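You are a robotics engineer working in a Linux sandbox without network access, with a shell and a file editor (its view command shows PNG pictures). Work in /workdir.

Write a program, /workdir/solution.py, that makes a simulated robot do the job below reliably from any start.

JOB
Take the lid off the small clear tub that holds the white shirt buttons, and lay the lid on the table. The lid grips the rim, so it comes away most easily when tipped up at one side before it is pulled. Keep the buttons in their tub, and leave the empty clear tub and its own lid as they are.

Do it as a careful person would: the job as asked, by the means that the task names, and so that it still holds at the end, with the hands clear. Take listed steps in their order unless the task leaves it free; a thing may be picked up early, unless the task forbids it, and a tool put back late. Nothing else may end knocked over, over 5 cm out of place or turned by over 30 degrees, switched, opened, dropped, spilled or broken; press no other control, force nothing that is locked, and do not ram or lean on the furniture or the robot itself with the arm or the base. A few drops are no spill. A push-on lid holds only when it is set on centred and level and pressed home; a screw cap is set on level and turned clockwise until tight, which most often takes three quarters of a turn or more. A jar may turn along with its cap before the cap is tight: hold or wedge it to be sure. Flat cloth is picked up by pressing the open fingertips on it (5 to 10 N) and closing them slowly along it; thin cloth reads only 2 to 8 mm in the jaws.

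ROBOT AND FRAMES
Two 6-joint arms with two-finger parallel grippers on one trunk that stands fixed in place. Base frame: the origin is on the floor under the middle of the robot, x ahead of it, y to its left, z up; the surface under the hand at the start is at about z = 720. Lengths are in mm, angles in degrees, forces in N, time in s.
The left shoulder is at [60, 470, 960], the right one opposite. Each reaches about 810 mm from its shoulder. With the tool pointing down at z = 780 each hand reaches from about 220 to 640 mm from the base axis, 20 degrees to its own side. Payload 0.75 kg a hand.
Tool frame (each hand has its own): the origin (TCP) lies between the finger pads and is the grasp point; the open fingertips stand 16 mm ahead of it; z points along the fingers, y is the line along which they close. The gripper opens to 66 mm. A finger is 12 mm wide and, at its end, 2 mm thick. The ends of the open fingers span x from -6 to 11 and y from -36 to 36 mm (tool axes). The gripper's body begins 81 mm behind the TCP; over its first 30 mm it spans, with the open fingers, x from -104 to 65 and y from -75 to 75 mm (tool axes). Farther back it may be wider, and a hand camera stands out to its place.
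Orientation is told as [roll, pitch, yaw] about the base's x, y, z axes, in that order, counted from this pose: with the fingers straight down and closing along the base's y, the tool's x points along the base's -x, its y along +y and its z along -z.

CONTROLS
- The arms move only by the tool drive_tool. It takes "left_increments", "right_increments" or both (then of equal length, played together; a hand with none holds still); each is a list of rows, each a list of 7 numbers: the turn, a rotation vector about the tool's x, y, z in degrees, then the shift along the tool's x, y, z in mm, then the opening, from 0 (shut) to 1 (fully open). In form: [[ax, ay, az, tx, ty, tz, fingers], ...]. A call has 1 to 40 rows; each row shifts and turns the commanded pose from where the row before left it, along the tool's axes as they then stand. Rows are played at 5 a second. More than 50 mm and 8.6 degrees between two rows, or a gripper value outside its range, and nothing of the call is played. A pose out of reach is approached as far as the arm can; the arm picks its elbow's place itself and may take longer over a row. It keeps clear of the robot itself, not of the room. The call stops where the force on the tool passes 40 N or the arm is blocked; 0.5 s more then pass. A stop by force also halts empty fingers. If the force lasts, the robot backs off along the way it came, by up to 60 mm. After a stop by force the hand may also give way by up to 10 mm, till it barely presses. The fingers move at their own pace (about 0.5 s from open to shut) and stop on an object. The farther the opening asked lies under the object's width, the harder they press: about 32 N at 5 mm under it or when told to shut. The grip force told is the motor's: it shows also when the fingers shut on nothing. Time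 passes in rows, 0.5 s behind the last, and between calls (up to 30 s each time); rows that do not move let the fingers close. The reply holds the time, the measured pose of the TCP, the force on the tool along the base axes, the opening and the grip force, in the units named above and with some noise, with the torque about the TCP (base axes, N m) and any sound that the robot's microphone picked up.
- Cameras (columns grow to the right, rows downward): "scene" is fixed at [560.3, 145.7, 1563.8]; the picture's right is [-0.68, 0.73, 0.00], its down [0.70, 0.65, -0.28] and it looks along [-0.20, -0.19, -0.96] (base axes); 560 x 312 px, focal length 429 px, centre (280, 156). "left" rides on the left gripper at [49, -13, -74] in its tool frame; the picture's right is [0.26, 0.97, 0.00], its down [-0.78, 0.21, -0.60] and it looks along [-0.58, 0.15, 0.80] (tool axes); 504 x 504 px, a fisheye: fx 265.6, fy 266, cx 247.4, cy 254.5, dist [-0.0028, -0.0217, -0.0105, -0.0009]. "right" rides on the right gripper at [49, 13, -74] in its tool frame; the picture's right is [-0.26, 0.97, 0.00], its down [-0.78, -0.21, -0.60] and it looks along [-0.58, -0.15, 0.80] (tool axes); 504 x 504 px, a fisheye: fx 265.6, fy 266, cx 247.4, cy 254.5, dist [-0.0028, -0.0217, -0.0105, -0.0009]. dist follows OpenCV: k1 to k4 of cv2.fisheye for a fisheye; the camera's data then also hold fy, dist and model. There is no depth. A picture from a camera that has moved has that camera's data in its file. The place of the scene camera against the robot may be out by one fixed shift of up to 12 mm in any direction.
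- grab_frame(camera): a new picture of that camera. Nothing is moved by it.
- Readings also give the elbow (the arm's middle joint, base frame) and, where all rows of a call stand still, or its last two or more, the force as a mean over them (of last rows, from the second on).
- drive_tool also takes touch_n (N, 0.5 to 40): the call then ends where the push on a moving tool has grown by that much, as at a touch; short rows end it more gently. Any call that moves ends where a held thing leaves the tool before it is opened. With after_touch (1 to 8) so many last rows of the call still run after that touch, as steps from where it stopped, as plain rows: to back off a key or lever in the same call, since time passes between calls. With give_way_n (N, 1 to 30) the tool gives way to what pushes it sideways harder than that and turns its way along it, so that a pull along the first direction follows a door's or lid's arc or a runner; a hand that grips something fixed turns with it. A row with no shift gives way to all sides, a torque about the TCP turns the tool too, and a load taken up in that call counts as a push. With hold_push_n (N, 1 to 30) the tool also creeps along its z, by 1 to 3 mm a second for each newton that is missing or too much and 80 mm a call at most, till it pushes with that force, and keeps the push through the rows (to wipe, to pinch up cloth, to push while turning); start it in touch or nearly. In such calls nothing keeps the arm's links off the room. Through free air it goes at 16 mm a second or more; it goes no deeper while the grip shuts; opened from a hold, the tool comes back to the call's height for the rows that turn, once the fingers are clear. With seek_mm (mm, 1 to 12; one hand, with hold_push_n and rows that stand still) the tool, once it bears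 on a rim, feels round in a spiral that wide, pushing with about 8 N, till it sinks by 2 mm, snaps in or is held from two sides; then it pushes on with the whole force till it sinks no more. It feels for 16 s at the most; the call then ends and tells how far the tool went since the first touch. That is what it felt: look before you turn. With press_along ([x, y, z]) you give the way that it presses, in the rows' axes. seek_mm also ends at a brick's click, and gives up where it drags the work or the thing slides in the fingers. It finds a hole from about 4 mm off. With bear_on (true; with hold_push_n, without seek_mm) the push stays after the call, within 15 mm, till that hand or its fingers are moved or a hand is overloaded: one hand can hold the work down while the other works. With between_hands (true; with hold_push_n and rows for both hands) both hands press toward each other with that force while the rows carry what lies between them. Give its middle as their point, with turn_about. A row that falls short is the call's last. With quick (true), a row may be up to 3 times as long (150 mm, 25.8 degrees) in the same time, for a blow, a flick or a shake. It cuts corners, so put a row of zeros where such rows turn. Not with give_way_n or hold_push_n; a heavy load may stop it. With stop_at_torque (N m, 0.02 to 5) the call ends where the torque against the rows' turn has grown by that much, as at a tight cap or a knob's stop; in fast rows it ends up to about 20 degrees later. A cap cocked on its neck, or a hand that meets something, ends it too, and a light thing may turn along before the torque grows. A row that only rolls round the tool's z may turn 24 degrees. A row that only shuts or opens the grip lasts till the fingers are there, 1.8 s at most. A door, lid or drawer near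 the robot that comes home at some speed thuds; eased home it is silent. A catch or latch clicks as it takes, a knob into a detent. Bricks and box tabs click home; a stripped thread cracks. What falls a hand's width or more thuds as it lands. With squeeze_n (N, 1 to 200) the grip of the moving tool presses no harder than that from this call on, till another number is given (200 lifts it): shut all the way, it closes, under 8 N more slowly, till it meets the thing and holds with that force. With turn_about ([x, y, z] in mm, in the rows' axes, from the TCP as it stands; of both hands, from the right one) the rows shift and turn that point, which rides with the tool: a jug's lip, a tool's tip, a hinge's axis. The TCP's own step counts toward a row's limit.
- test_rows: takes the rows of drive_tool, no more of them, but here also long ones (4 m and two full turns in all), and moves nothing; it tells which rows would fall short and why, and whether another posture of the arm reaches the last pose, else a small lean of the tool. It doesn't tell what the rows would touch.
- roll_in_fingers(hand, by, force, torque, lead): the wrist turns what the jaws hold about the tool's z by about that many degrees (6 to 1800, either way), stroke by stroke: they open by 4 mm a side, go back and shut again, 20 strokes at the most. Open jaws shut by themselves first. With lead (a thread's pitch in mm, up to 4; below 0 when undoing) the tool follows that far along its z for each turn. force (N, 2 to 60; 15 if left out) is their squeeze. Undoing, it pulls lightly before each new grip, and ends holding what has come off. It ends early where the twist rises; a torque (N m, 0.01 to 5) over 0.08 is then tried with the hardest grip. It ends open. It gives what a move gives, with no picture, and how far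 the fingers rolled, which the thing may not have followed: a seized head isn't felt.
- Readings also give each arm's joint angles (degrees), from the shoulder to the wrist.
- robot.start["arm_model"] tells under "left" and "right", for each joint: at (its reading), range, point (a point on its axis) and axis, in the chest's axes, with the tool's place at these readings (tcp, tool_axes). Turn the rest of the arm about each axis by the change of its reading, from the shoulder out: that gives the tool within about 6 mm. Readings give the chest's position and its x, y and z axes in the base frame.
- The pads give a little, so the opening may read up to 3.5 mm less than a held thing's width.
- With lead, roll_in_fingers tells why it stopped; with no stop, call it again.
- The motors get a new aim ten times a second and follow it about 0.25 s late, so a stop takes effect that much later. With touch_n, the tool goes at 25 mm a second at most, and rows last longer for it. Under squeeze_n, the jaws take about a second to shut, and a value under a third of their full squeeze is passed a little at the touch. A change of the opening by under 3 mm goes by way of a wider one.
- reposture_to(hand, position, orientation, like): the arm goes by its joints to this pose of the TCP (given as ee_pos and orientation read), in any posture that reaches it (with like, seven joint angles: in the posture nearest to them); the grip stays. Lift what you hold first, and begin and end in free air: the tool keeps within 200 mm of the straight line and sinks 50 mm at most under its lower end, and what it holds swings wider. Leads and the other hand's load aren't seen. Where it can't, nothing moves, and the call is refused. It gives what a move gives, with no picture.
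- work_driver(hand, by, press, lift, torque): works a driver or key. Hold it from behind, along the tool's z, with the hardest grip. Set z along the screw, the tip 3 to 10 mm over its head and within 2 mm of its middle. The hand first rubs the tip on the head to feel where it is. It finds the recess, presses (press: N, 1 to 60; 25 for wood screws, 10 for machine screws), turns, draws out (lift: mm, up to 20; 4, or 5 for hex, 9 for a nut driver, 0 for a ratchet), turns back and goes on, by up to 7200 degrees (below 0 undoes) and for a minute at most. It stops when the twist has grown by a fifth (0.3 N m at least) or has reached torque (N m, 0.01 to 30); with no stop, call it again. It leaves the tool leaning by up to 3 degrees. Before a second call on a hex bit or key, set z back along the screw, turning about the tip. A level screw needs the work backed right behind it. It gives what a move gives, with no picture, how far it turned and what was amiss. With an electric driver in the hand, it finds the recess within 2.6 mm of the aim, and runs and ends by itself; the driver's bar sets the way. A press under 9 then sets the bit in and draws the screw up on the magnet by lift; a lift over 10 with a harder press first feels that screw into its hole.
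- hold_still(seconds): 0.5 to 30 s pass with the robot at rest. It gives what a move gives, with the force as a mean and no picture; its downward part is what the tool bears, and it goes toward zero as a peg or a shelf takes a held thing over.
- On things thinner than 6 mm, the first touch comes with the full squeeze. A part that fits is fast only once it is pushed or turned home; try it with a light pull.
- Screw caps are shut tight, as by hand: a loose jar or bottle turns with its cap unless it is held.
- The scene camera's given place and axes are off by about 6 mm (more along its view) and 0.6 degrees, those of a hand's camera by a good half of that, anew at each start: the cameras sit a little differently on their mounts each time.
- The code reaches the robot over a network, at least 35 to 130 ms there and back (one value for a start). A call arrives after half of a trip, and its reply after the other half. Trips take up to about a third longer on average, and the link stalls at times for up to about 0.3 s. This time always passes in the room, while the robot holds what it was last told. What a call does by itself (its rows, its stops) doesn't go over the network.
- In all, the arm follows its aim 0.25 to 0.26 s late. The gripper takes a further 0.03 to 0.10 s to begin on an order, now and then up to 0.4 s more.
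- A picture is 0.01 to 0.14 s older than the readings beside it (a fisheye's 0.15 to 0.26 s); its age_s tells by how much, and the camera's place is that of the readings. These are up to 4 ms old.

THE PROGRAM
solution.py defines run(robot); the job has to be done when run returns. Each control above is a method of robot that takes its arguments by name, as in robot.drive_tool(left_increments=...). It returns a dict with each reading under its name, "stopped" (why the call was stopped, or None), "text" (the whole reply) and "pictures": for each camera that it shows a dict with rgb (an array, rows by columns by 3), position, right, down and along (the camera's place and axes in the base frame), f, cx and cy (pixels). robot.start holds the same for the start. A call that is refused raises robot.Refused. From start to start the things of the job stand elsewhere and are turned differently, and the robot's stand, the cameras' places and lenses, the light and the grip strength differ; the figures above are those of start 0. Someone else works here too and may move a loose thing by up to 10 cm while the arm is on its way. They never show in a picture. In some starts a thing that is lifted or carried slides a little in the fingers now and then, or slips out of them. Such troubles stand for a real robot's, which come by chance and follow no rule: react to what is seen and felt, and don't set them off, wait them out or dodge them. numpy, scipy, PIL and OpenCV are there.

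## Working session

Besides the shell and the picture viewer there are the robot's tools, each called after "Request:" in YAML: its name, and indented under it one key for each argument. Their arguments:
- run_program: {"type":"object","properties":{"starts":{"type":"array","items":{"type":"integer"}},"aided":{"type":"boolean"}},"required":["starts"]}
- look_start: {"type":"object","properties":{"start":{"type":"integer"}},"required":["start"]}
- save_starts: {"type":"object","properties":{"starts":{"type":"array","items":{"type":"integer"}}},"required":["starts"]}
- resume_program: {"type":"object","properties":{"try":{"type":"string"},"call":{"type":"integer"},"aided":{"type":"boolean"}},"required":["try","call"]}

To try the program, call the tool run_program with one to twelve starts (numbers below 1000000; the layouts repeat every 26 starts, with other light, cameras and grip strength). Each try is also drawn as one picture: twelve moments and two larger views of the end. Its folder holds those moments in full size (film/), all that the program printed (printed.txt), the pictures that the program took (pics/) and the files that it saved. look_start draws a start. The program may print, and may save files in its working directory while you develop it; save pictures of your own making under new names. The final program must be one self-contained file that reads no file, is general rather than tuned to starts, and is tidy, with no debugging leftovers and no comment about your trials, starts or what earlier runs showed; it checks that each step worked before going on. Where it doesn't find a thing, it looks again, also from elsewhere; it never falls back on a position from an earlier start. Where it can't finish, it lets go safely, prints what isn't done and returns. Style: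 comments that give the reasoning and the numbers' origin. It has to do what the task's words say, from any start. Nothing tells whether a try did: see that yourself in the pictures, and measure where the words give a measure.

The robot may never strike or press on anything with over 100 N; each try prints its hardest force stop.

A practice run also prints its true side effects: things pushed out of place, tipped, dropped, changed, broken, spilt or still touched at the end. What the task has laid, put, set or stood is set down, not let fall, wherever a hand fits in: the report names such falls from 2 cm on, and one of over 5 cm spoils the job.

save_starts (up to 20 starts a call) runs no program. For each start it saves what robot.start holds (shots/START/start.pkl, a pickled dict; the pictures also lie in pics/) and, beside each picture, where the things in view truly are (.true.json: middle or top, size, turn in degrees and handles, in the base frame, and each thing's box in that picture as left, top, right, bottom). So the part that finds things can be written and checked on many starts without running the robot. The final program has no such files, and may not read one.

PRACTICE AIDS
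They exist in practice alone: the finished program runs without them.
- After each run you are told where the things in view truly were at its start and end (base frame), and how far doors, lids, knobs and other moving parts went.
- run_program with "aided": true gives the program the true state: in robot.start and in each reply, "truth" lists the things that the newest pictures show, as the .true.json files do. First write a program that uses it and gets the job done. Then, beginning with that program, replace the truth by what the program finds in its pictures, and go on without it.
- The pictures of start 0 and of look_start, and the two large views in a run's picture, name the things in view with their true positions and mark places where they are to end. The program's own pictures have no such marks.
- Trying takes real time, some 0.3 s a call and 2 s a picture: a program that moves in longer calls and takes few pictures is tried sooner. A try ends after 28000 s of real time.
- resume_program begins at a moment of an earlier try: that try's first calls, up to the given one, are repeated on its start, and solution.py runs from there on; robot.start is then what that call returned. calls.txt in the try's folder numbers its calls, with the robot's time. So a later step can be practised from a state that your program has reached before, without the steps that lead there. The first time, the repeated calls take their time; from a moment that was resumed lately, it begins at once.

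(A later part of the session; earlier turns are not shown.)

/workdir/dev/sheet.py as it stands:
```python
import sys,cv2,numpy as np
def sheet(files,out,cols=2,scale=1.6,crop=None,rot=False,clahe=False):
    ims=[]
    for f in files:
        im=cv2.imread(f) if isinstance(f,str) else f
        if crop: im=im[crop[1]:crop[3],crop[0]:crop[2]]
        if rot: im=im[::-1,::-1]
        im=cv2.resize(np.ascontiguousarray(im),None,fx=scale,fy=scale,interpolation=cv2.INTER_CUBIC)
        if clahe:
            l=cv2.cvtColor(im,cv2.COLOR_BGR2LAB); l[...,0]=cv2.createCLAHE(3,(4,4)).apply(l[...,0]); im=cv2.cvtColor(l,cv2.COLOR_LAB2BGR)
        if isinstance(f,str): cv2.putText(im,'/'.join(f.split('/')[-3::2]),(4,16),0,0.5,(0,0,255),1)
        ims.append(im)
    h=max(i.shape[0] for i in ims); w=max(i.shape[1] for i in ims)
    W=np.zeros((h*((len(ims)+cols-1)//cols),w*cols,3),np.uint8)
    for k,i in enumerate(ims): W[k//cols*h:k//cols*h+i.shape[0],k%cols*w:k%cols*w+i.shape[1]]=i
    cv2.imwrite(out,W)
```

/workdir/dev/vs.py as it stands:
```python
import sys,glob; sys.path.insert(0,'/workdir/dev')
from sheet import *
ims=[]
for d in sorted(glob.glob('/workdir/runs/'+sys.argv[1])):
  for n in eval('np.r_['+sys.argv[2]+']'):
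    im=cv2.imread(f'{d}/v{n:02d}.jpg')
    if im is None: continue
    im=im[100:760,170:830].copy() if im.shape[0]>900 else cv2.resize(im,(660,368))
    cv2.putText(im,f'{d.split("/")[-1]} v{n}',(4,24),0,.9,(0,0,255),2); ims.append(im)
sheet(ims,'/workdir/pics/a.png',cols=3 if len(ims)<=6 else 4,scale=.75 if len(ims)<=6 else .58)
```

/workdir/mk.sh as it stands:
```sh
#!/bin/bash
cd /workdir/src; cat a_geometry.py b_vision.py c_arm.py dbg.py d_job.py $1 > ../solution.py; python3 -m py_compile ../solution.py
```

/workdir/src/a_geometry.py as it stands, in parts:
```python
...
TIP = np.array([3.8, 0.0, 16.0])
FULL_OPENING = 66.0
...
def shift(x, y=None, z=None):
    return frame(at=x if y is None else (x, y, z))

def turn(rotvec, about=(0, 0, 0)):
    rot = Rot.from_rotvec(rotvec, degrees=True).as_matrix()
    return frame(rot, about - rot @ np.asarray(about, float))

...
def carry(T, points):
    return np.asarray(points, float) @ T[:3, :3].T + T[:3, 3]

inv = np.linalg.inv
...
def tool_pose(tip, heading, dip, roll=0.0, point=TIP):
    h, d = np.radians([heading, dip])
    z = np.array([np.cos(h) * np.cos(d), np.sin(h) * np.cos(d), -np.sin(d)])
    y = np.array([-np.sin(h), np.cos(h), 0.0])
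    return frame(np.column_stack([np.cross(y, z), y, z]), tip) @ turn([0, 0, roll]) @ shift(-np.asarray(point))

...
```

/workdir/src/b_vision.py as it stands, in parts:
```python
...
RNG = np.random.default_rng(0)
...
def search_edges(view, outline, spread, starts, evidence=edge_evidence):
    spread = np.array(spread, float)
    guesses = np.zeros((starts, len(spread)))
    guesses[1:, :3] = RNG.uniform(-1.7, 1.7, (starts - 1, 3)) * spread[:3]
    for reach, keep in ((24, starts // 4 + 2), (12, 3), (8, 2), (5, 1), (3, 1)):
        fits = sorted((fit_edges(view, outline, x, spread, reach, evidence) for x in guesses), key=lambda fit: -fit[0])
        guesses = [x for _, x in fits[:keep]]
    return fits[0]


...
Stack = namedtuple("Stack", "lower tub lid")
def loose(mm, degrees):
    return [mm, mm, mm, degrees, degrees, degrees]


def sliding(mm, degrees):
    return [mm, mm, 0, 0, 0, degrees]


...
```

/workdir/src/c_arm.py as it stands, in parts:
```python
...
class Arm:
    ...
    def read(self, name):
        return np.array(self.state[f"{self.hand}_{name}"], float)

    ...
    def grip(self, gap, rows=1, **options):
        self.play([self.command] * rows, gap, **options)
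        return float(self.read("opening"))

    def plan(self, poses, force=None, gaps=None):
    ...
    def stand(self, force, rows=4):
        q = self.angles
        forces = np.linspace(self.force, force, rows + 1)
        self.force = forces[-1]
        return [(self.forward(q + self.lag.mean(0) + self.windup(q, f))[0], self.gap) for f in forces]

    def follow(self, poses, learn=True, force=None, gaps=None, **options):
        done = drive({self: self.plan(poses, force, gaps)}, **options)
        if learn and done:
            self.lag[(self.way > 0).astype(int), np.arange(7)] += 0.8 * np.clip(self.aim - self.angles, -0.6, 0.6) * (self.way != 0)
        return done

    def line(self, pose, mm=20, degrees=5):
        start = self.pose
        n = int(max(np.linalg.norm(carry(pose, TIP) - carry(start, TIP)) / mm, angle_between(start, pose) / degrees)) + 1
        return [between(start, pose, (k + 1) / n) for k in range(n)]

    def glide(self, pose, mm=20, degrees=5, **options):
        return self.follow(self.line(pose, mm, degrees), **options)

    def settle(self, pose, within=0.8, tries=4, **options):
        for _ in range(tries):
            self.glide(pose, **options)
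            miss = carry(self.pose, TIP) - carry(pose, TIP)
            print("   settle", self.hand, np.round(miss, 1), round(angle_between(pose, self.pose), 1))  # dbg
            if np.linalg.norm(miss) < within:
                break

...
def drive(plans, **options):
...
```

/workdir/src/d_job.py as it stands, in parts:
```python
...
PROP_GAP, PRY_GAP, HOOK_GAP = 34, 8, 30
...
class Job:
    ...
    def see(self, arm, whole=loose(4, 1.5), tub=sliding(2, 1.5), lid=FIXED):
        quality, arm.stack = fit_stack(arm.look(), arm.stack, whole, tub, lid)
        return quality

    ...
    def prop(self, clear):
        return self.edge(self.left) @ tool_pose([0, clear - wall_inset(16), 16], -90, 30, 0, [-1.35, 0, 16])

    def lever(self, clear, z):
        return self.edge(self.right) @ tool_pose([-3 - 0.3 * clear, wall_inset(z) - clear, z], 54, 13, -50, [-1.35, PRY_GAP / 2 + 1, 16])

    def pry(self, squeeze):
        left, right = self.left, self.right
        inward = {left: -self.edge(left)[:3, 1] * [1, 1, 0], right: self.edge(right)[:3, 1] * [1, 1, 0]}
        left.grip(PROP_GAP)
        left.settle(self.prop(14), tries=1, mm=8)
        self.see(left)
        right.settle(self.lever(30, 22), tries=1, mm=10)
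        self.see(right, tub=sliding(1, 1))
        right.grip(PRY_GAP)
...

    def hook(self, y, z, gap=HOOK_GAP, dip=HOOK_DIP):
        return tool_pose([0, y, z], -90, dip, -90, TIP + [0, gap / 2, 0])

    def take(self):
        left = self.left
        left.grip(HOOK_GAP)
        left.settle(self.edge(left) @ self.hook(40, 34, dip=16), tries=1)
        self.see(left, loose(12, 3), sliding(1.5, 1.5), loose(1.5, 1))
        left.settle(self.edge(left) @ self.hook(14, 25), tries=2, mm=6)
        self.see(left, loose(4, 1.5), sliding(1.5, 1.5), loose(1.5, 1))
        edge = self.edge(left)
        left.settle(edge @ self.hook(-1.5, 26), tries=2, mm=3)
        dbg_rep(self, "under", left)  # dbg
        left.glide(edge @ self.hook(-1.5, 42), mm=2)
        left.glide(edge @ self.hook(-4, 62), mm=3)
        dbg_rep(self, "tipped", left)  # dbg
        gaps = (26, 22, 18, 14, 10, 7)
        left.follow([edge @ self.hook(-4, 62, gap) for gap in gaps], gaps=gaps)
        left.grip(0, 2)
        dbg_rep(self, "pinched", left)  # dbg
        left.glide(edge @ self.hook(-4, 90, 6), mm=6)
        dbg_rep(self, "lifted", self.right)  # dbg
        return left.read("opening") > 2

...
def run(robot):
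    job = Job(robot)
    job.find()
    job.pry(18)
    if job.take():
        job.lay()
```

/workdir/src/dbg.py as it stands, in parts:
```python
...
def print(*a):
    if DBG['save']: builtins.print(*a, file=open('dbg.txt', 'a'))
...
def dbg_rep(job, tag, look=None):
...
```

View /workdir/pics/a.png

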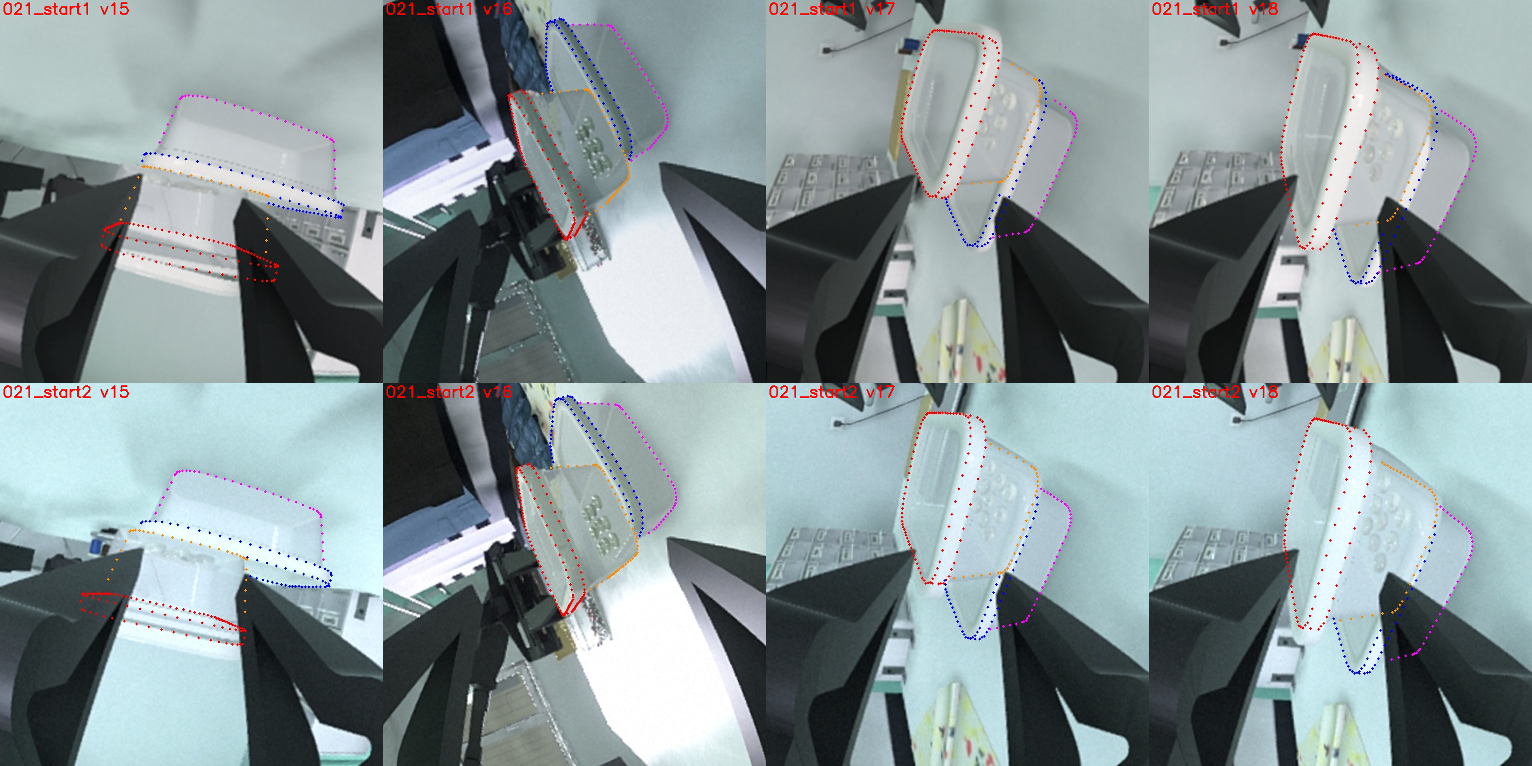

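```bash
cd /workdir && python3 - <<'E'
s=open('src/d_job.py').read()
a=s.index("    def pry(self, squeeze)"); b=s.index("    def hook(self")
s=s[:a]+'''    def approach(self):
        left, right = self.left, self.right
        left.settle(self.prop(14), tries=1, mm=8)
        self.see(left, tub=sliding(0.7, 0.7))
        left.grip(PROP_GAP)
        right.settle(self.lever(30, 22), tries=1, mm=10)
        self.see(right, tub=sliding(0.7, 0.7))
        right.grip(PRY_GAP)
        right.settle(self.lever(10, 17), tries=2, mm=5)
        self.see(right, loose(2, 0.7), sliding(0.7, 0.7))
        left.settle(self.prop(0), tries=3, mm=3)
        right.settle(self.lever(4, 17), tries=2, mm=3)
        right.glide(self.lever(-2, 18), mm=2, learn=False)
        dbg_rep(self, "touch", left)  # dbg

    def pry(self, squeeze):
        left, right = self.left, self.right
        inward = {left: -self.edge(left)[:3, 1] * [1, 1, 0], right: self.edge(right)[:3, 1] * [1, 1, 0]}
        before = carry(left.pose, TIP)
        drive({arm: arm.plan(arm.line(shift(2, 0, 9) @ arm.pose, 1.2), force=6 * way) for arm, way in inward.items()})
        dbg_rep(self, "6N", left)  # dbg
        drive({arm: arm.stand(squeeze * way, 6) for arm, way in inward.items()})
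        dbg_rep(self, "full", left)  # dbg
        for gap in (12, 16, 20, 24, 28):
            right.grip(gap)
            print("gap", gap, right.read("opening"))  # dbg
        dbg_rep(self, "pried", left)  # dbg
        drift = (carry(left.pose, TIP) - before) * [1, 1, 0]
        drive({arm: arm.stand(0 * way, 6) for arm, way in inward.items()})
        dbg_rep(self, "0N", left)  # dbg
        right.glide(shift(-20 * inward[right]) @ right.pose, mm=2, learn=False)
        dbg_rep(self, "off", left)  # dbg
        left.glide(shift(-30 * inward[left]) @ left.pose, mm=4, learn=False)
        right.glide(self.edge(right) @ tool_pose([-50, -35, 65], 50, 22, -90))
        right.grip(FULL_OPENING)
        tub = shift(drift) @ right.stack.tub
        hinge = self.edge(left, tub)
        right.stack = right.stack._replace(tub=tub, lid=hinge @ shift(-1, 3, 0) @ turn([-2, 0, 0], (0, 0, 40)) @ inv(hinge) @ tub)
        self.see(right, loose(6, 2), sliding(4, 3), loose(2.5, 2))

    def share(self, source, arm):
        arm.stack = Stack(*(None if pose is None else arm.stack.lower @ inv(source.stack.lower) @ pose for pose in source.stack))

'''+s[b:]
a=s.index("        left.grip(HOOK_GAP)"); b=s.index('        return left.read("opening") > 2')
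s=s[:a]+'''        self.share(self.right, left)
        left.glide(self.edge(left) @ self.hook(40, 55, dip=25))
        left.grip(HOOK_GAP)
        self.see(left, loose(12, 3), sliding(2.5, 2), loose(2, 1.5))
        left.settle(self.edge(left) @ self.hook(18, 25), tries=2, mm=6)
        self.see(left, loose(4, 1.5), sliding(1.5, 1), loose(1.5, 1))
        edge = self.edge(left)
        left.settle(edge @ self.hook(-1.5, 26), tries=2, mm=3)
        dbg_rep(self, "under", left)  # dbg
        left.glide(edge @ self.hook(-1.5, 42), mm=2)
        left.glide(edge @ self.hook(-6, 70), mm=3)
        dbg_rep(self, "tipped", left)  # dbg
        gaps = (26, 22, 18, 14, 10, 7)
        left.follow([edge @ self.hook(-6, 70, gap) for gap in gaps], gaps=gaps)
        left.grip(0, 2)
        dbg_rep(self, "pinched", left)  # dbg
        left.glide(edge @ self.hook(-6, 95, 6), mm=6)
        dbg_rep(self, "lifted", self.right)  # dbg
'''+s[b:]
s=s.replace("    job.pry(18)","    job.approach()\n    job.pry(8)")
open('src/d_job.py','w').write(s)
s=open('src/b_vision.py').read()
s=s.replace("    guesses[1:, :3] = RNG.uniform(-1.7, 1.7, (starts - 1, 3)) * spread[:3]\n","    guesses[1:] = RNG.uniform(-1.7, 1.7, guesses[1:].shape) * spread * np.isin(np.arange(len(spread)), (0, 1, 2, 6, 7))\n")
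open('src/b_vision.py','w').write(s)
E
./mk.sh
```

```text
(no output)
```

Request:
run_program:
  starts: [1,3,4,5]
  aided: true

```text
start 1: the program ran to its end; ended at 84 s after 57 calls; force stops 0; side effects: none; picture: runs/022_start1/film.png
truly, at the start (base frame, mm): shirt button tub middle [560.0, 79.0, 782.0], turned 0.0 degrees; white table top [570.0, 165.0, 720.0], turned -90.0 degrees; shirt button tub lid middle [560.0, 79.0, 801.0], turned 0.0 degrees; 11 mm shirt button middle [547.0, 83.0, 766.0], turned -8.0 degrees; 11 mm shirt button middle [560.0, 77.0, 766.0], turned 58.0 degrees; 11 mm shirt button middle [576.0, 94.0, 766.0], turned 82.0 degrees; 15 mm domed button middle [485.0, 411.0, 727.0], turned -26.0 degrees; 12.5 mm flower button middle [505.0, 403.0, 730.0], turned 52.0 degrees; 15 mm flower button middle [495.0, 410.0, 726.0], turned 81.0 degrees; 15 mm domed button middle [499.0, 413.0, 729.0], turned 84.0 degrees; 11 mm shirt button middle [572.0, 61.0, 766.0], turned 41.0 degrees; 12.5 mm button middle [512.0, 405.0, 726.0], turned 176.0 degrees; 12.5 mm button middle [508.0, 415.0, 730.0], turned -53.0 degrees; 10 mm button middle [526.0, 405.0, 731.0], turned -140.0 degrees; 15 mm button middle [498.0, 424.0, 730.0], turned 48.0 degrees; 10 mm button middle [486.0, 430.0, 728.0], turned -159.0 degrees
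truly, at the end (base frame, mm): shirt button tub middle [562.0, 69.0, 782.0], turned -2.0 degrees; white table top [570.0, 165.0, 720.0], turned -90.0 degrees; shirt button tub lid middle [562.0, 69.0, 801.0], turned -2.0 degrees; 11 mm shirt button middle [564.0, 87.0, 766.0], turned 49.0 degrees; 11 mm shirt button middle [551.0, 88.0, 766.0], turned -7.0 degrees; 11 mm shirt button middle [580.0, 83.0, 766.0], turned 80.0 degrees; 11 mm shirt button middle [546.0, 52.0, 766.0], turned -5.0 degrees; 11 mm shirt button middle [550.0, 72.0, 766.0], turned -9.0 degrees; sorting tub lid middle [591.0, 83.0, 758.0], turned -90.0 degrees; 11 mm shirt button middle [576.0, 68.0, 766.0], turned 40.0 degrees; 11 mm shirt button middle [563.0, 67.0, 766.0], turned 57.0 degrees; 11 mm shirt button middle [559.0, 52.0, 766.0], turned 74.0 degrees; 11 mm shirt button middle [575.0, 49.0, 766.0], turned 40.0 degrees; sorting tub middle [591.0, 83.0, 740.0], turned -90.0 degrees; mixed button tub middle [543.0, 433.0, 745.0], turned -93.0 degrees; scale middle [679.0, -260.0, 729.0], turned -87.0 degrees
truly, parts that move: scale tare button slides from 0 (shut) to 2 (open) mm: -0 at the start, -0 to -0 on the way, -0 at the end

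start 3: the program ran to its end; ended at 91 s after 58 calls; force stops 0; side effects: none; picture: runs/022_start3/film.png
truly, at the start (base frame, mm): shirt button tub middle [560.0, 79.0, 782.0], turned 0.0 degrees; white table top [570.0, 165.0, 720.0], turned -90.0 degrees; shirt button tub lid middle [560.0, 79.0, 801.0], turned 0.0 degrees; 11 mm shirt button middle [562.0, 97.0, 766.0], turned 50.0 degrees; sorting tub lid middle [590.0, 80.0, 758.0], turned -90.0 degrees; 15 mm domed button middle [486.0, 411.0, 727.0], turned -26.0 degrees; 15 mm domed button middle [499.0, 412.0, 729.0], turned 84.0 degrees; sorting tub middle [590.0, 80.0, 740.0], turned -90.0 degrees; 12.5 mm button middle [508.0, 415.0, 730.0], turned -54.0 degrees; 12.5 mm domed button middle [540.0, 405.0, 734.0], turned -161.0 degrees; 15 mm button middle [498.0, 424.0, 730.0], turned 48.0 degrees; 15 mm flower button middle [515.0, 426.0, 730.0], turned 102.0 degrees; 15 mm domed button middle [547.0, 408.0, 732.0], turned 43.0 degrees; 15 mm flower button middle [561.0, 402.0, 732.0], turned -62.0 degrees; 15 mm flower button middle [531.0, 423.0, 731.0], turned -61.0 degrees; 12.5 mm flower button middle [486.0, 442.0, 728.0], turned -63.0 degrees
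truly, at the end (base frame, mm): shirt button tub middle [564.0, 72.0, 782.0], turned 1.0 degrees; white table top [570.0, 165.0, 720.0], turned -90.0 degrees; shirt button tub lid middle [562.0, 64.0, 803.0], turned 3.0 degrees; 11 mm shirt button middle [566.0, 90.0, 766.0], turned 52.0 degrees; 11 mm shirt button middle [552.0, 90.0, 766.0], turned -4.0 degrees; 11 mm shirt button middle [581.0, 86.0, 766.0], turned 83.0 degrees; 11 mm shirt button middle [552.0, 75.0, 766.0], turned -6.0 degrees; 11 mm shirt button middle [579.0, 72.0, 766.0], turned 42.0 degrees; 11 mm shirt button middle [566.0, 70.0, 766.0], turned 59.0 degrees; sorting tub lid middle [590.0, 80.0, 758.0], turned -90.0 degrees; 11 mm shirt button middle [550.0, 56.0, 766.0], turned -2.0 degrees; 11 mm shirt button middle [563.0, 57.0, 766.0], turned 76.0 degrees; 11 mm shirt button middle [578.0, 55.0, 766.0], turned 43.0 degrees; sorting tub middle [590.0, 80.0, 740.0], turned -90.0 degrees; scale middle [611.0, -260.0, 729.0], turned -87.0 degrees; 15 mm button middle [586.0, 401.0, 729.0], turned 178.0 degrees

start 4: the program ran to its end; ended at 89 s after 59 calls; force stops 0; side effects: none; picture: runs/022_start4/film.png
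truly, at the start (base frame, mm): shirt button tub middle [560.0, 79.0, 782.0], turned 0.0 degrees; white table top [570.0, 165.0, 720.0], turned -90.0 degrees; scale middle [425.0, -260.0, 729.0], turned -87.0 degrees; 12.5 mm flower button middle [506.0, 403.0, 730.0], turned 52.0 degrees; 15 mm domed button middle [486.0, 411.0, 727.0], turned -26.0 degrees; 15 mm domed button middle [499.0, 412.0, 729.0], turned 84.0 degrees; 12.5 mm button middle [508.0, 415.0, 730.0], turned -54.0 degrees; 12.5 mm domed button middle [540.0, 405.0, 734.0], turned -161.0 degrees; 15 mm button middle [498.0, 424.0, 730.0], turned 48.0 degrees; 12.5 mm button middle [520.0, 416.0, 728.0], turned -97.0 degrees; 10 mm button middle [486.0, 430.0, 728.0], turned -159.0 degrees; 15 mm flower button middle [515.0, 426.0, 730.0], turned 102.0 degrees; 15 mm domed button middle [547.0, 408.0, 732.0], turned 43.0 degrees; 15 mm flower button middle [531.0, 423.0, 731.0], turned -61.0 degrees; 15 mm flower button middle [561.0, 402.0, 732.0], turned -62.0 degrees; mixed button tub middle [543.0, 433.0, 745.0], turned -93.0 degrees
truly, at the end (base frame, mm): shirt button tub middle [563.0, 76.0, 782.0], turned 0.0 degrees; white table top [570.0, 165.0, 720.0], turned -90.0 degrees; shirt button tub lid middle [564.0, 72.0, 803.0], turned 0.0 degrees; 11 mm shirt button middle [565.0, 93.0, 766.0], turned 50.0 degrees; 11 mm shirt button middle [551.0, 93.0, 766.0], turned -6.0 degrees; 11 mm shirt button middle [580.0, 89.0, 766.0], turned 81.0 degrees; 11 mm shirt button middle [551.0, 78.0, 766.0], turned -8.0 degrees; 11 mm shirt button middle [548.0, 59.0, 766.0], turned -4.0 degrees; 11 mm shirt button middle [577.0, 75.0, 766.0], turned 41.0 degrees; 11 mm shirt button middle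 [564.0, 74.0, 766.0], turned 58.0 degrees; sorting tub lid middle [590.0, 80.0, 758.0], turned -90.0 degrees; 11 mm shirt button middle [561.0, 60.0, 766.0], turned 74.0 degrees; 11 mm shirt button middle [576.0, 57.0, 766.0], turned 41.0 degrees; sorting tub middle [590.0, 80.0, 740.0], turned -90.0 degrees; scale middle [425.0, -260.0, 729.0], turned -87.0 degrees; 15 mm flower button middle [592.0, 422.0, 730.0], turned -152.0 degrees

start 5: the program ran to its end; ended at 85 s after 59 calls; force stops 0; side effects: none; picture: runs/022_start5/film.png
truly, at the start (base frame, mm): shirt button tub middle [560.0, 29.0, 782.0], turned 0.0 degrees; white table top [570.0, 115.0, 720.0], turned -90.0 degrees; shirt button tub lid middle [560.0, 29.0, 801.0], turned 0.0 degrees; 11 mm shirt button middle [548.0, 48.0, 766.0], turned -6.0 degrees; 11 mm shirt button middle [547.0, 32.0, 766.0], turned -8.0 degrees; 11 mm shirt button middle [544.0, 13.0, 766.0], turned -4.0 degrees; 11 mm shirt button middle [562.0, 47.0, 766.0], turned 50.0 degrees; scale middle [430.0, -310.0, 729.0], turned -87.0 degrees; 11 mm shirt button middle [557.0, 14.0, 766.0], turned 74.0 degrees; 11 mm shirt button middle [576.0, 44.0, 766.0], turned 82.0 degrees; 11 mm shirt button middle [573.0, 29.0, 766.0], turned 41.0 degrees; 11 mm shirt button middle [572.0, 11.0, 766.0], turned 41.0 degrees; scale tare button middle [347.0, -369.0, 739.0], slid to -0.0 (shut 0.0, open 2.0); sorting tub lid middle [590.0, 30.0, 758.0], turned -90.0 degrees; sorting tub middle [590.0, 30.0, 740.0], turned -90.0 degrees; 15 mm domed button middle [486.0, 361.0, 727.0], turned -26.0 degrees
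truly, at the end (base frame, mm): shirt button tub middle [562.0, 23.0, 782.0], turned -1.0 degrees; white table top [570.0, 115.0, 720.0], turned -90.0 degrees; shirt button tub lid middle [563.0, 14.0, 800.0], turned 0.0 degrees; 11 mm shirt button middle [579.0, 42.0, 766.0], turned 81.0 degrees; 11 mm shirt button middle [564.0, 40.0, 766.0], turned 50.0 degrees; 11 mm shirt button middle [550.0, 41.0, 766.0], turned -6.0 degrees; 11 mm shirt button middle [549.0, 26.0, 766.0], turned -8.0 degrees; 11 mm shirt button middle [575.0, 23.0, 766.0], turned 40.0 degrees; 11 mm shirt button middle [562.0, 21.0, 766.0], turned 57.0 degrees; 11 mm shirt button middle [546.0, 7.0, 766.0], turned -5.0 degrees; sorting tub lid middle [591.0, 32.0, 758.0], turned -90.0 degrees; 11 mm shirt button middle [559.0, 7.0, 766.0], turned 74.0 degrees; 11 mm shirt button middle [574.0, 5.0, 766.0], turned 40.0 degrees; sorting tub middle [592.0, 32.0, 740.0], turned -90.0 degrees; scale middle [430.0, -310.0, 729.0], turned -87.0 degrees; mixed button tub middle [543.0, 383.0, 745.0], turned -93.0 degrees
truly, parts that move: scale tare button slides from 0 (shut) to 2 (open) mm: -0 at the start, -0 to -0 on the way, -0 at the end
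```

```bash
cd /workdir; dev/pp '022*' '^\* touch' '^\* under' | grep -v '^gap'
```

```text
== 022_start1
* touch 38.6 L [ 19.8 52.9 17.3 -14.3 52.8 17. ] F [ 2. 2. -7.] g 34.1 0.1 R [ -0. -53.1 14.7 5. -55. 20.7] F [-13. -16. 10.] g 8.1 0.0
 T: tub 561 79 782 y0 t1 | lid 561 78 801 y0 t1 | S 591 82 740 y-90 t0 | S lid 592 82 759 y-90 t0
* 6N 41.1 L [ 22.2 52.1 26.5 -11.9 52. 26.2] F [-1. 5. -8.] g 34.1 0.3 R [ 0.7 -53.9 19.2 5.7 -55.7 25.3] F [ 11. 5. -13.] g 8.1 0.2
 T: tub 562 77 789 y-1 t3 | lid 562 76 808 y-1 t3 | S 591 83 740 y-90 t0 | S lid 591 83 758 y-90 t0
* full 43.1 L [ 21.9 51.2 28. -12.2 51.2 27.8] F [-5. 11. -1.] g 34.1 0.7 R [ -0.5 -52.9 20.1 4.5 -54.7 26.2] F [ -7. -15. 2.] g 8.1 0.0
 T: tub 561 78 790 y-1 t3 | lid 561 76 809 y-1 t3 | S 591 83 740 y-90 t0 | S lid 591 83 758 y-90 t0
* pried 47.5 L [ 22.2 51.9 28.4 -11.9 52. 28.1] F [ 1. 8. -2.] g 34.1 0.5 R [ -4.8 -51.1 14.3 12.2 -57.5 34.7] F [ -2. -11. -1.] g 27.3 0.0
 T: tub 562 78 791 y-1 t3 | lid 562 77 810 y-1 t3 | S 591 83 740 y-90 t0 | S lid 591 83 758 y-90 t0
* 0N 49.6 L [ 22.8 53.1 30.1 -11.3 53.4 29.8] F [-12. 4. 1.] g 34.1 0.5 R [ -4.4 -52.1 13.3 12.7 -58.3 34. ] F [-5. -7. 3.] g 27.6 0.1
 T: tub 562 78 792 y-1 t4 | lid 562 77 810 y-1 t4 | S 591 83 740 y-90 t0 | S lid 591 83 758 y-90 t0
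* off 52.5 L [ 23. 53.1 30.7 -11.1 53.3 30.4] F [-4. 1. 1.] g 34.1 0.1 R [ -5. -72.5 10. 12.1 -78.4 30.8] F [ 13. 13. -14.] g 27.6 0.0
 T: tub 561 74 782 y-1 t0 | lid 561 74 800 y-1 t0 | S 591 83 740 y-90 t0 | S lid 591 83 758 y-90 t0
fit15 q0.33 (549.7 83.8 756.5; -2.7 -2.3 3.1) in lo (7.7 -28.9 41.8; 0.0 0.0 90.4) lid (0.8 1.4 37.6; -0.5 0.1 0.9)
 T: tub 561 74 782 y-1 t0 | lid 561 74 801 y-1 t0 | S 591 83 740 y-90 t0 | S lid 591 83 758 y-90 t0
fit16 q0.47 (554.1 71.1 746.5; 3.5 -3.0 -4.6) in lo (8.6 -28.6 41.8; 0.0 0.0 89.3) lid (0.3 1.3 38.9; 0.1 0.6 0.8)
fit17 q0.44 (549.8 66.9 745.7; 2.7 -2.5 -3.0) in lo (10.0 -30.2 41.8; 0.0 0.0 89.9) lid (0.7 1.8 39.1; 0.3 0.1 0.6)
* under 73.0 L [ 4.2 57.2 24.6 4.4 50.9 53.8] F [ 6. -1. 2.] g 29.9 0.1 R [-65.5 -91.7 37. -49.8 -71.5 97.3] F [ 5. 4. -8.] g 65.5 0.0
== 022_start3
* touch 42.4 L [ 15.6 51.8 14.1 -18.4 51.7 14.2] F [ 16. -4. -12.] g 34.0 0.6 R [ 0.7 -53.2 17.3 5.2 -55. 22.7] F [-15. -16. 10.] g 7.3 0.0
 T: tub 564 78 782 y3 t1 | lid 564 78 801 y3 t1 | S 590 80 740 y-90 t0 | S lid 590 80 758 y-90 t0
* 6N 45.0 L [ 16.8 51.7 24.6 -17.4 51.9 24.9] F [ 5. 2. -10.] g 34.2 0.2 R [ 0.2 -51.5 25.5 4.6 -53.1 30.9] F [ 13. 7. -14.] g 7.1 0.1
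 T: tub 564 78 792 y2 t2 | lid 564 78 811 y2 t2 | S 590 80 740 y-90 t0 | S lid 590 80 758 y-90 t0
* full 47.2 L [ 16.7 51.6 26.6 -17.5 51.8 27.1] F [-1. 9. -3.] g 34.2 0.8 R [ -0.1 -50.7 26.4 4.3 -52.3 31.7] F [ 8. -1. -5.] g 7.1 0.0
 T: tub 564 79 793 y1 t2 | lid 564 78 812 y1 t2 | S 590 80 740 y-90 t0 | S lid 590 80 758 y-90 t0
 >> heard: pop
* pried 52.4 L [ 17. 51.9 26.7 -17.2 52.2 27. ] F [-3. 9. -0.] g 34.2 0.0 R [ -4.3 -49.7 21.1 12.8 -56.2 42.4] F [ 3. -7. -1.] g 28.1 0.0
 T: tub 563 79 794 y1 t2 | lid 563 79 814 y1 t2 | S 590 80 740 y-90 t0 | S lid 590 80 758 y-90 t0
* 0N 54.7 L [ 17.7 53.3 28.1 -16.3 53.6 28.6] F [-10. 5. 1.] g 34.0 0.5 R [ -3. -50.8 21.9 14.1 -57.5 43.4] F [ 6. 3. -4.] g 28.3 0.1
 T: tub 565 79 795 y1 t2 | lid 565 78 815 y1 t2 | S 590 80 740 y-90 t0 | S lid 590 80 758 y-90 t0
* off 57.7 L [ 17.6 52.3 28.6 -16.4 52.7 29. ] F [-0. 1. -1.] g 34.0 0.1 R [ -4.3 -69.3 22.1 13. -76. 43.9] F [ 14. 13. -14.] g 28.6 0.0
 T: tub 565 74 782 y0 t0 | lid 565 74 802 y2 t0 | S 590 80 740 y-90 t0 | S lid 590 80 758 y-90 t0
fit15 q0.34 (540.9 93.2 767.1; 0.1 -1.8 4.4) in lo (-6.5 25.3 41.9; 0.0 0.0 -88.5) lid (-0.3 0.3 39.4; -0.2 -0.2 0.9)
fit16 q0.45 (544.0 68.5 745.1; 3.7 1.8 -1.8) in lo (-5.0 23.7 41.9; 0.0 0.0 -88.2) lid (-1.5 -0.3 40.4; -0.2 0.2 0.1)
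fit17 q0.45 (541.3 62.7 747.3; 2.8 2.2 -2.2) in lo (-5.7 24.0 41.9; 0.0 0.0 -88.2) lid (-1.1 0.8 40.4; -0.0 0.1 0.2)
* under 79.0 L [ 5.6 56.3 25.6 5.5 49.8 54.9] F [-16. 6. 8.] g 30.0 0.0 R [-68.3 -96.8 36.6 -52.7 -78.2 97.8] F [ 5. 4. -7.] g 65.9 0.1
== 022_start4
* touch 40.7 L [ 19.1 52.4 15.8 -14.9 52.2 15.7] F [ 12. -3. -11.] g 34.0 0.3 R [ -1.3 -49.5 17.9 3.5 -51.3 23.7] F [-15. -13. 9.] g 7.8 0.0
 T: tub 562 79 782 y1 t1 | lid 562 80 801 y1 t1 | S 590 80 740 y-90 t0 | S lid 590 80 758 y-90 t0
* 6N 43.3 L [ 20.7 49.6 26.2 -13.3 49.6 26. ] F [ 9. 3. -10.] g 34.0 0.4 R [ -0.7 -47.6 24.4 3.9 -49.4 29.9] F [ 11. 5. -14.] g 7.4 0.0
 T: tub 563 79 791 y0 t2 | lid 563 78 809 y0 t2 | S 590 80 740 y-90 t0 | S lid 590 80 758 y-90 t0
* full 45.5 L [ 20.5 48.7 28.1 -13.5 48.8 27.7] F [ 1. 6. -2.] g 34.0 0.4 R [ -1.3 -46.2 26.6 3.3 -48. 32.1] F [ -6. -13. 2.] g 7.4 0.1
 T: tub 563 80 792 y0 t1 | lid 563 79 811 y0 t1 | S 590 80 740 y-90 t0 | S lid 590 80 758 y-90 t0
 >> heard: pop
* pried 50.8 L [ 19.7 48.6 28.3 -14.3 48.9 27.8] F [ 2. 7. -2.] g 34.0 0.2 R [ -3.9 -45.5 20.7 13.2 -52.2 41.6] F [ -3. -10. 1.] g 27.8 0.1
 T: tub 561 80 790 y-1 t4 | lid 561 79 812 y1 t1 | S 590 80 740 y-90 t0 | S lid 590 80 758 y-90 t0
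* 0N 53.0 L [ 20.7 49.9 28.8 -13.3 50.1 28.4] F [ 3. 1. -2.] g 34.0 0.6 R [ -2.2 -46.6 20.9 15. -53.3 42.1] F [-12. -10. 5.] g 28.1 0.1
 T: tub 563 80 791 y0 t4 | lid 563 78 813 y2 t1 | S 590 80 740 y-90 t0 | S lid 590 80 758 y-90 t0
* off 56.0 L [ 20.5 49.4 29.1 -13.5 49.7 28.6] F [ 3. -1. -2.] g 34.0 0.0 R [ -1.2 -66.8 17.7 16. -73.5 38.9] F [ 15. 14. -14.] g 28.1 0.0
 T: tub 563 76 782 y0 t0 | lid 563 76 802 y2 t0 | S 590 80 740 y-90 t0 | S lid 590 80 758 y-90 t0
fit15 q0.35 (575.4 60.1 768.3; 1.4 1.1 -3.2) in lo (4.8 -27.0 42.1; 0.0 0.0 91.3) lid (-0.2 -0.3 39.7; -0.1 -0.1 0.7)
 T: tub 563 76 782 y0 t0 | lid 563 76 802 y1 t0 | S 590 80 740 y-90 t0 | S lid 590 80 758 y-90 t0
fit16 q0.44 (582.5 77.6 785.1; -5.0 2.1 2.7) in lo (4.1 -26.2 42.1; 0.0 0.0 89.6) lid (-1.2 -0.3 39.6; 0.8 0.5 0.5)
fit17 q0.47 (583.5 83.8 784.7; -4.8 2.3 3.6) in lo (3.9 -26.6 42.1; 0.0 0.0 90.8) lid (-0.4 0.0 39.9; 0.3 -0.2 1.1)
* under 77.4 L [ 6.8 55.9 27.8 6.8 49.8 57.2] F [-2. 1. -9.] g 30.0 0.1 R [-64.3 -93.4 37.2 -49.2 -75.2 98.7] F [ 5. 3. -6.] g 65.9 0.1
== 022_start5
* touch 40.0 L [ 18.7 53.1 16.3 -15.5 52.9 16.2] F [ 2. 2. -7.] g 34.2 0.7 R [ 0.3 -53.4 17.9 4.6 -55.2 23.1] F [-13. -15. 10.] g 7.0 0.1
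 T: tub 562 29 782 y0 t1 | lid 562 29 801 y0 t1 | S 592 32 740 y-90 t0 | S lid 592 32 758 y-90 t0
* 6N 42.5 L [ 19.1 51. 24.8 -15.1 51. 24.9] F [-3. 6. -9.] g 34.2 0.2 R [ 1.6 -53.8 23.1 5.9 -55.5 28.3] F [ 10. -1. -13.] g 7.0 0.1
 T: tub 564 27 789 y0 t3 | lid 564 27 808 y0 t3 | S 592 32 740 y-90 t0 | S lid 592 32 758 y-90 t0
* full 44.5 L [ 19.4 50.6 26.7 -14.8 50.7 26.7] F [18. 1. -5.] g 34.2 0.8 R [ 1.2 -52.7 24.5 5.5 -54.5 29.7] F [ 4. -6. -2.] g 7.0 0.0
 T: tub 564 28 791 y0 t3 | lid 564 27 809 y0 t3 | S 592 32 740 y-90 t0 | S lid 592 32 758 y-90 t0
 >> heard: pop
* pried 49.0 L [ 18.8 50.7 26.3 -15.8 51. 26.2] F [12. 5. -4.] g 34.6 1.0 R [ -3.4 -51.8 17.5 13.5 -58.7 37.7] F [ -3. -11. 1.] g 27.2 0.0
 T: tub 561 28 787 y-2 t6 | lid 560 27 810 y2 t5 | S 592 32 740 y-90 t0 | S lid 592 32 758 y-90 t0
* 0N 51.0 L [ 18.8 51.5 26.7 -15.4 52. 26.5] F [-10. 5. 0.] g 34.2 0.1 R [ -1.8 -53.1 18.2 15.3 -60.3 39. ] F [-0. -1. 1.] g 27.8 0.0
 T: tub 562 28 788 y-1 t6 | lid 561 27 811 y3 t5 | S 592 32 740 y-90 t0 | S lid 592 32 758 y-90 t0
* off 53.9 L [ 18.7 51.3 27.4 -15.2 51.7 27.2] F [-6. 3. -0.] g 33.9 0.0 R [ -2. -73.7 20.8 15.3 -80.9 41.8] F [ 14. 10. -14.] g 28.2 0.0
 T: tub 562 25 784 y-1 t4 | lid 562 24 804 y2 t4 | S 592 32 740 y-90 t0 | S lid 592 32 758 y-90 t0
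fit15 q0.34 (571.1 13.3 774.6; 4.3 2.5 -3.7) in lo (8.0 -30.2 42.2; 0.0 0.0 90.1) lid (0.2 1.4 38.4; -0.8 -0.1 0.8)
 T: tub 562 25 782 y-1 t0 | lid 561 25 802 y1 t0 | S 592 32 740 y-90 t0 | S lid 591 32 758 y-90 t0
fit16 q0.42 (561.2 20.0 765.9; -0.4 1.2 0.3) in lo (9.5 -29.7 42.2; 0.0 0.0 90.1) lid (-0.1 2.9 40.3; -0.8 0.2 0.8)
fit17 q0.43 (564.7 21.4 766.0; -0.8 0.9 0.3) in lo (9.3 -30.2 42.2; 0.0 0.0 90.3) lid (-0.1 3.0 41.5; -1.0 0.1 1.8)
* under 74.0 L [ 4.1 57. 24. 4.2 50.8 53.5] F [ 25. -8. -14.] g 30.1 0.0 R [-63.8 -90.1 35.4 -50.4 -72.2 97.4] F [ 4. 4. -8.] g 65.9 0.1
```

```bash
cd /workdir; for d in runs/022*; do grep -E '^gap|heard' $d/dbg.txt | tr '\n' ' '; echo; done; W=100 dev/pp '022*' '^\* under' | sed 's/ R \[.*//'; python3 dev/vs.py '022_start[345]' '12,18:21'
```

```text
gap 12 11.7 gap 16 15.1 gap 20 19.0 gap 24 23.7 gap 28 27.3 
gap 12 11.5 gap 16 15.8 gap 20 18.9 gap 24 23.5     >> heard: pop gap 28 28.1 
gap 12 11.5 gap 16 14.8     >> heard: pop gap 20 19.2 gap 24 24.1 gap 28 27.8 
gap 12 10.2     >> heard: pop gap 16 15.7 gap 20 18.6 gap 24 23.0 gap 28 27.2 
== 022_start1
* under 73.0 L [ 4.2 57.2 24.6 4.4 50.9 53.8] F [ 6. -1. 2.] g 29.9 0.1
* tipped 78.4 L [ 4.6 53.3 69.6 4.6 47. 98.8] F [ 21. -5. -12.] g 29.9 0.2
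 T: tub 562 69 782 y-2 t0 | lid 562 69 801 y-2 t0 | S 591 83 740 y-90 t0 | S lid 591 83 758 y-90 t0
* pinched 82.1 L [ 7.2 51. 72.8 7.2 51. 72.8] F [-16. 4. 5.] g 0.0 23.0
* lifted 83.9 L [ 6.2 51.3 99. 6.2 51.3 99. ] F [ 22. -6. -11.] g 0.0 22.6
== 022_start3
* under 79.0 L [ 5.6 56.3 25.6 5.5 49.8 54.9] F [-16. 6. 8.] g 30.0 0.0
* tipped 84.8 L [ 4.8 51. 67.7 4.9 44.8 97. ] F [ 13. -4. -11.] g 30.0 0.0
 T: tub 564 72 782 y1 t0 | lid 565 67 816 y2 t17 | S 590 80 740 y-90 t0 | S lid 590 80 758 y-90 t0
* pinched 88.9 L [ 4.8 50.5 73.4 4.8 50.5 73.4] F [ 4. -1. 2.] g 0.0 21.3
 T: tub 564 72 782 y1 t0 | lid 562 64 803 y3 t4 | S 590 80 740 y-90 t0 | S lid 590 80 758 y-90 t0
* lifted 90.9 L [ 5.7 51.5 99.5 5.7 51.5 99.5] F [ 20. -6. -11.] g 0.0 21.0
== 022_start4
* under 77.4 L [ 6.8 55.9 27.8 6.8 49.8 57.2] F [-2. 1. -9.] g 30.0 0.1
* tipped 82.8 L [ 5.3 50.5 71.1 5.2 44.4 100.5] F [ 19. -3. -10.] g 30.0 0.0
 T: tub 563 76 782 y0 t0 | lid 564 72 803 y0 t3 | S 590 80 740 y-90 t0 | S lid 590 80 758 y-90 t0
* pinched 86.7 L [ 6.2 51.6 72.4 6.2 51.6 72.4] F [-15. 3. 6.] g 0.0 25.5
* lifted 88.6 L [ 5.9 50.5 99.5 5.9 50.5 99.5] F [ 22. -4. -11.] g 0.0 25.7
== 022_start5
* under 74.0 L [ 4.1 57. 24. 4.2 50.8 53.5] F [ 25. -8. -14.] g 30.1 0.0
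 T: tub 562 23 782 y-1 t0 | lid 562 23 802 y1 t0 | S 592 32 740 y-90 t0 | S lid 591 32 758 y-90 t0
* tipped 79.6 L [ 7.5 51.8 72.8 7.3 45.4 102.2] F [ 25. -8. -12.] g 30.1 0.0
 T: tub 562 23 782 y-1 t0 | lid 563 18 817 y0 t19 | S 592 32 740 y-90 t0 | S lid 591 32 758 y-90 t0
* pinched 83.3 L [ 5.6 52.6 75.1 5.6 52.6 75.1] F [-15. 4. 6.] g 0.0 14.3
 T: tub 562 23 782 y-1 t0 | lid 563 14 800 y0 t0 | S 592 32 740 y-90 t0 | S lid 591 32 758 y-90 t0
* lifted 84.9 L [ 5.1 50.7 97. 5.1 50.7 97. ] F [ 25. -9. -12.] g 0.0 14.5
```

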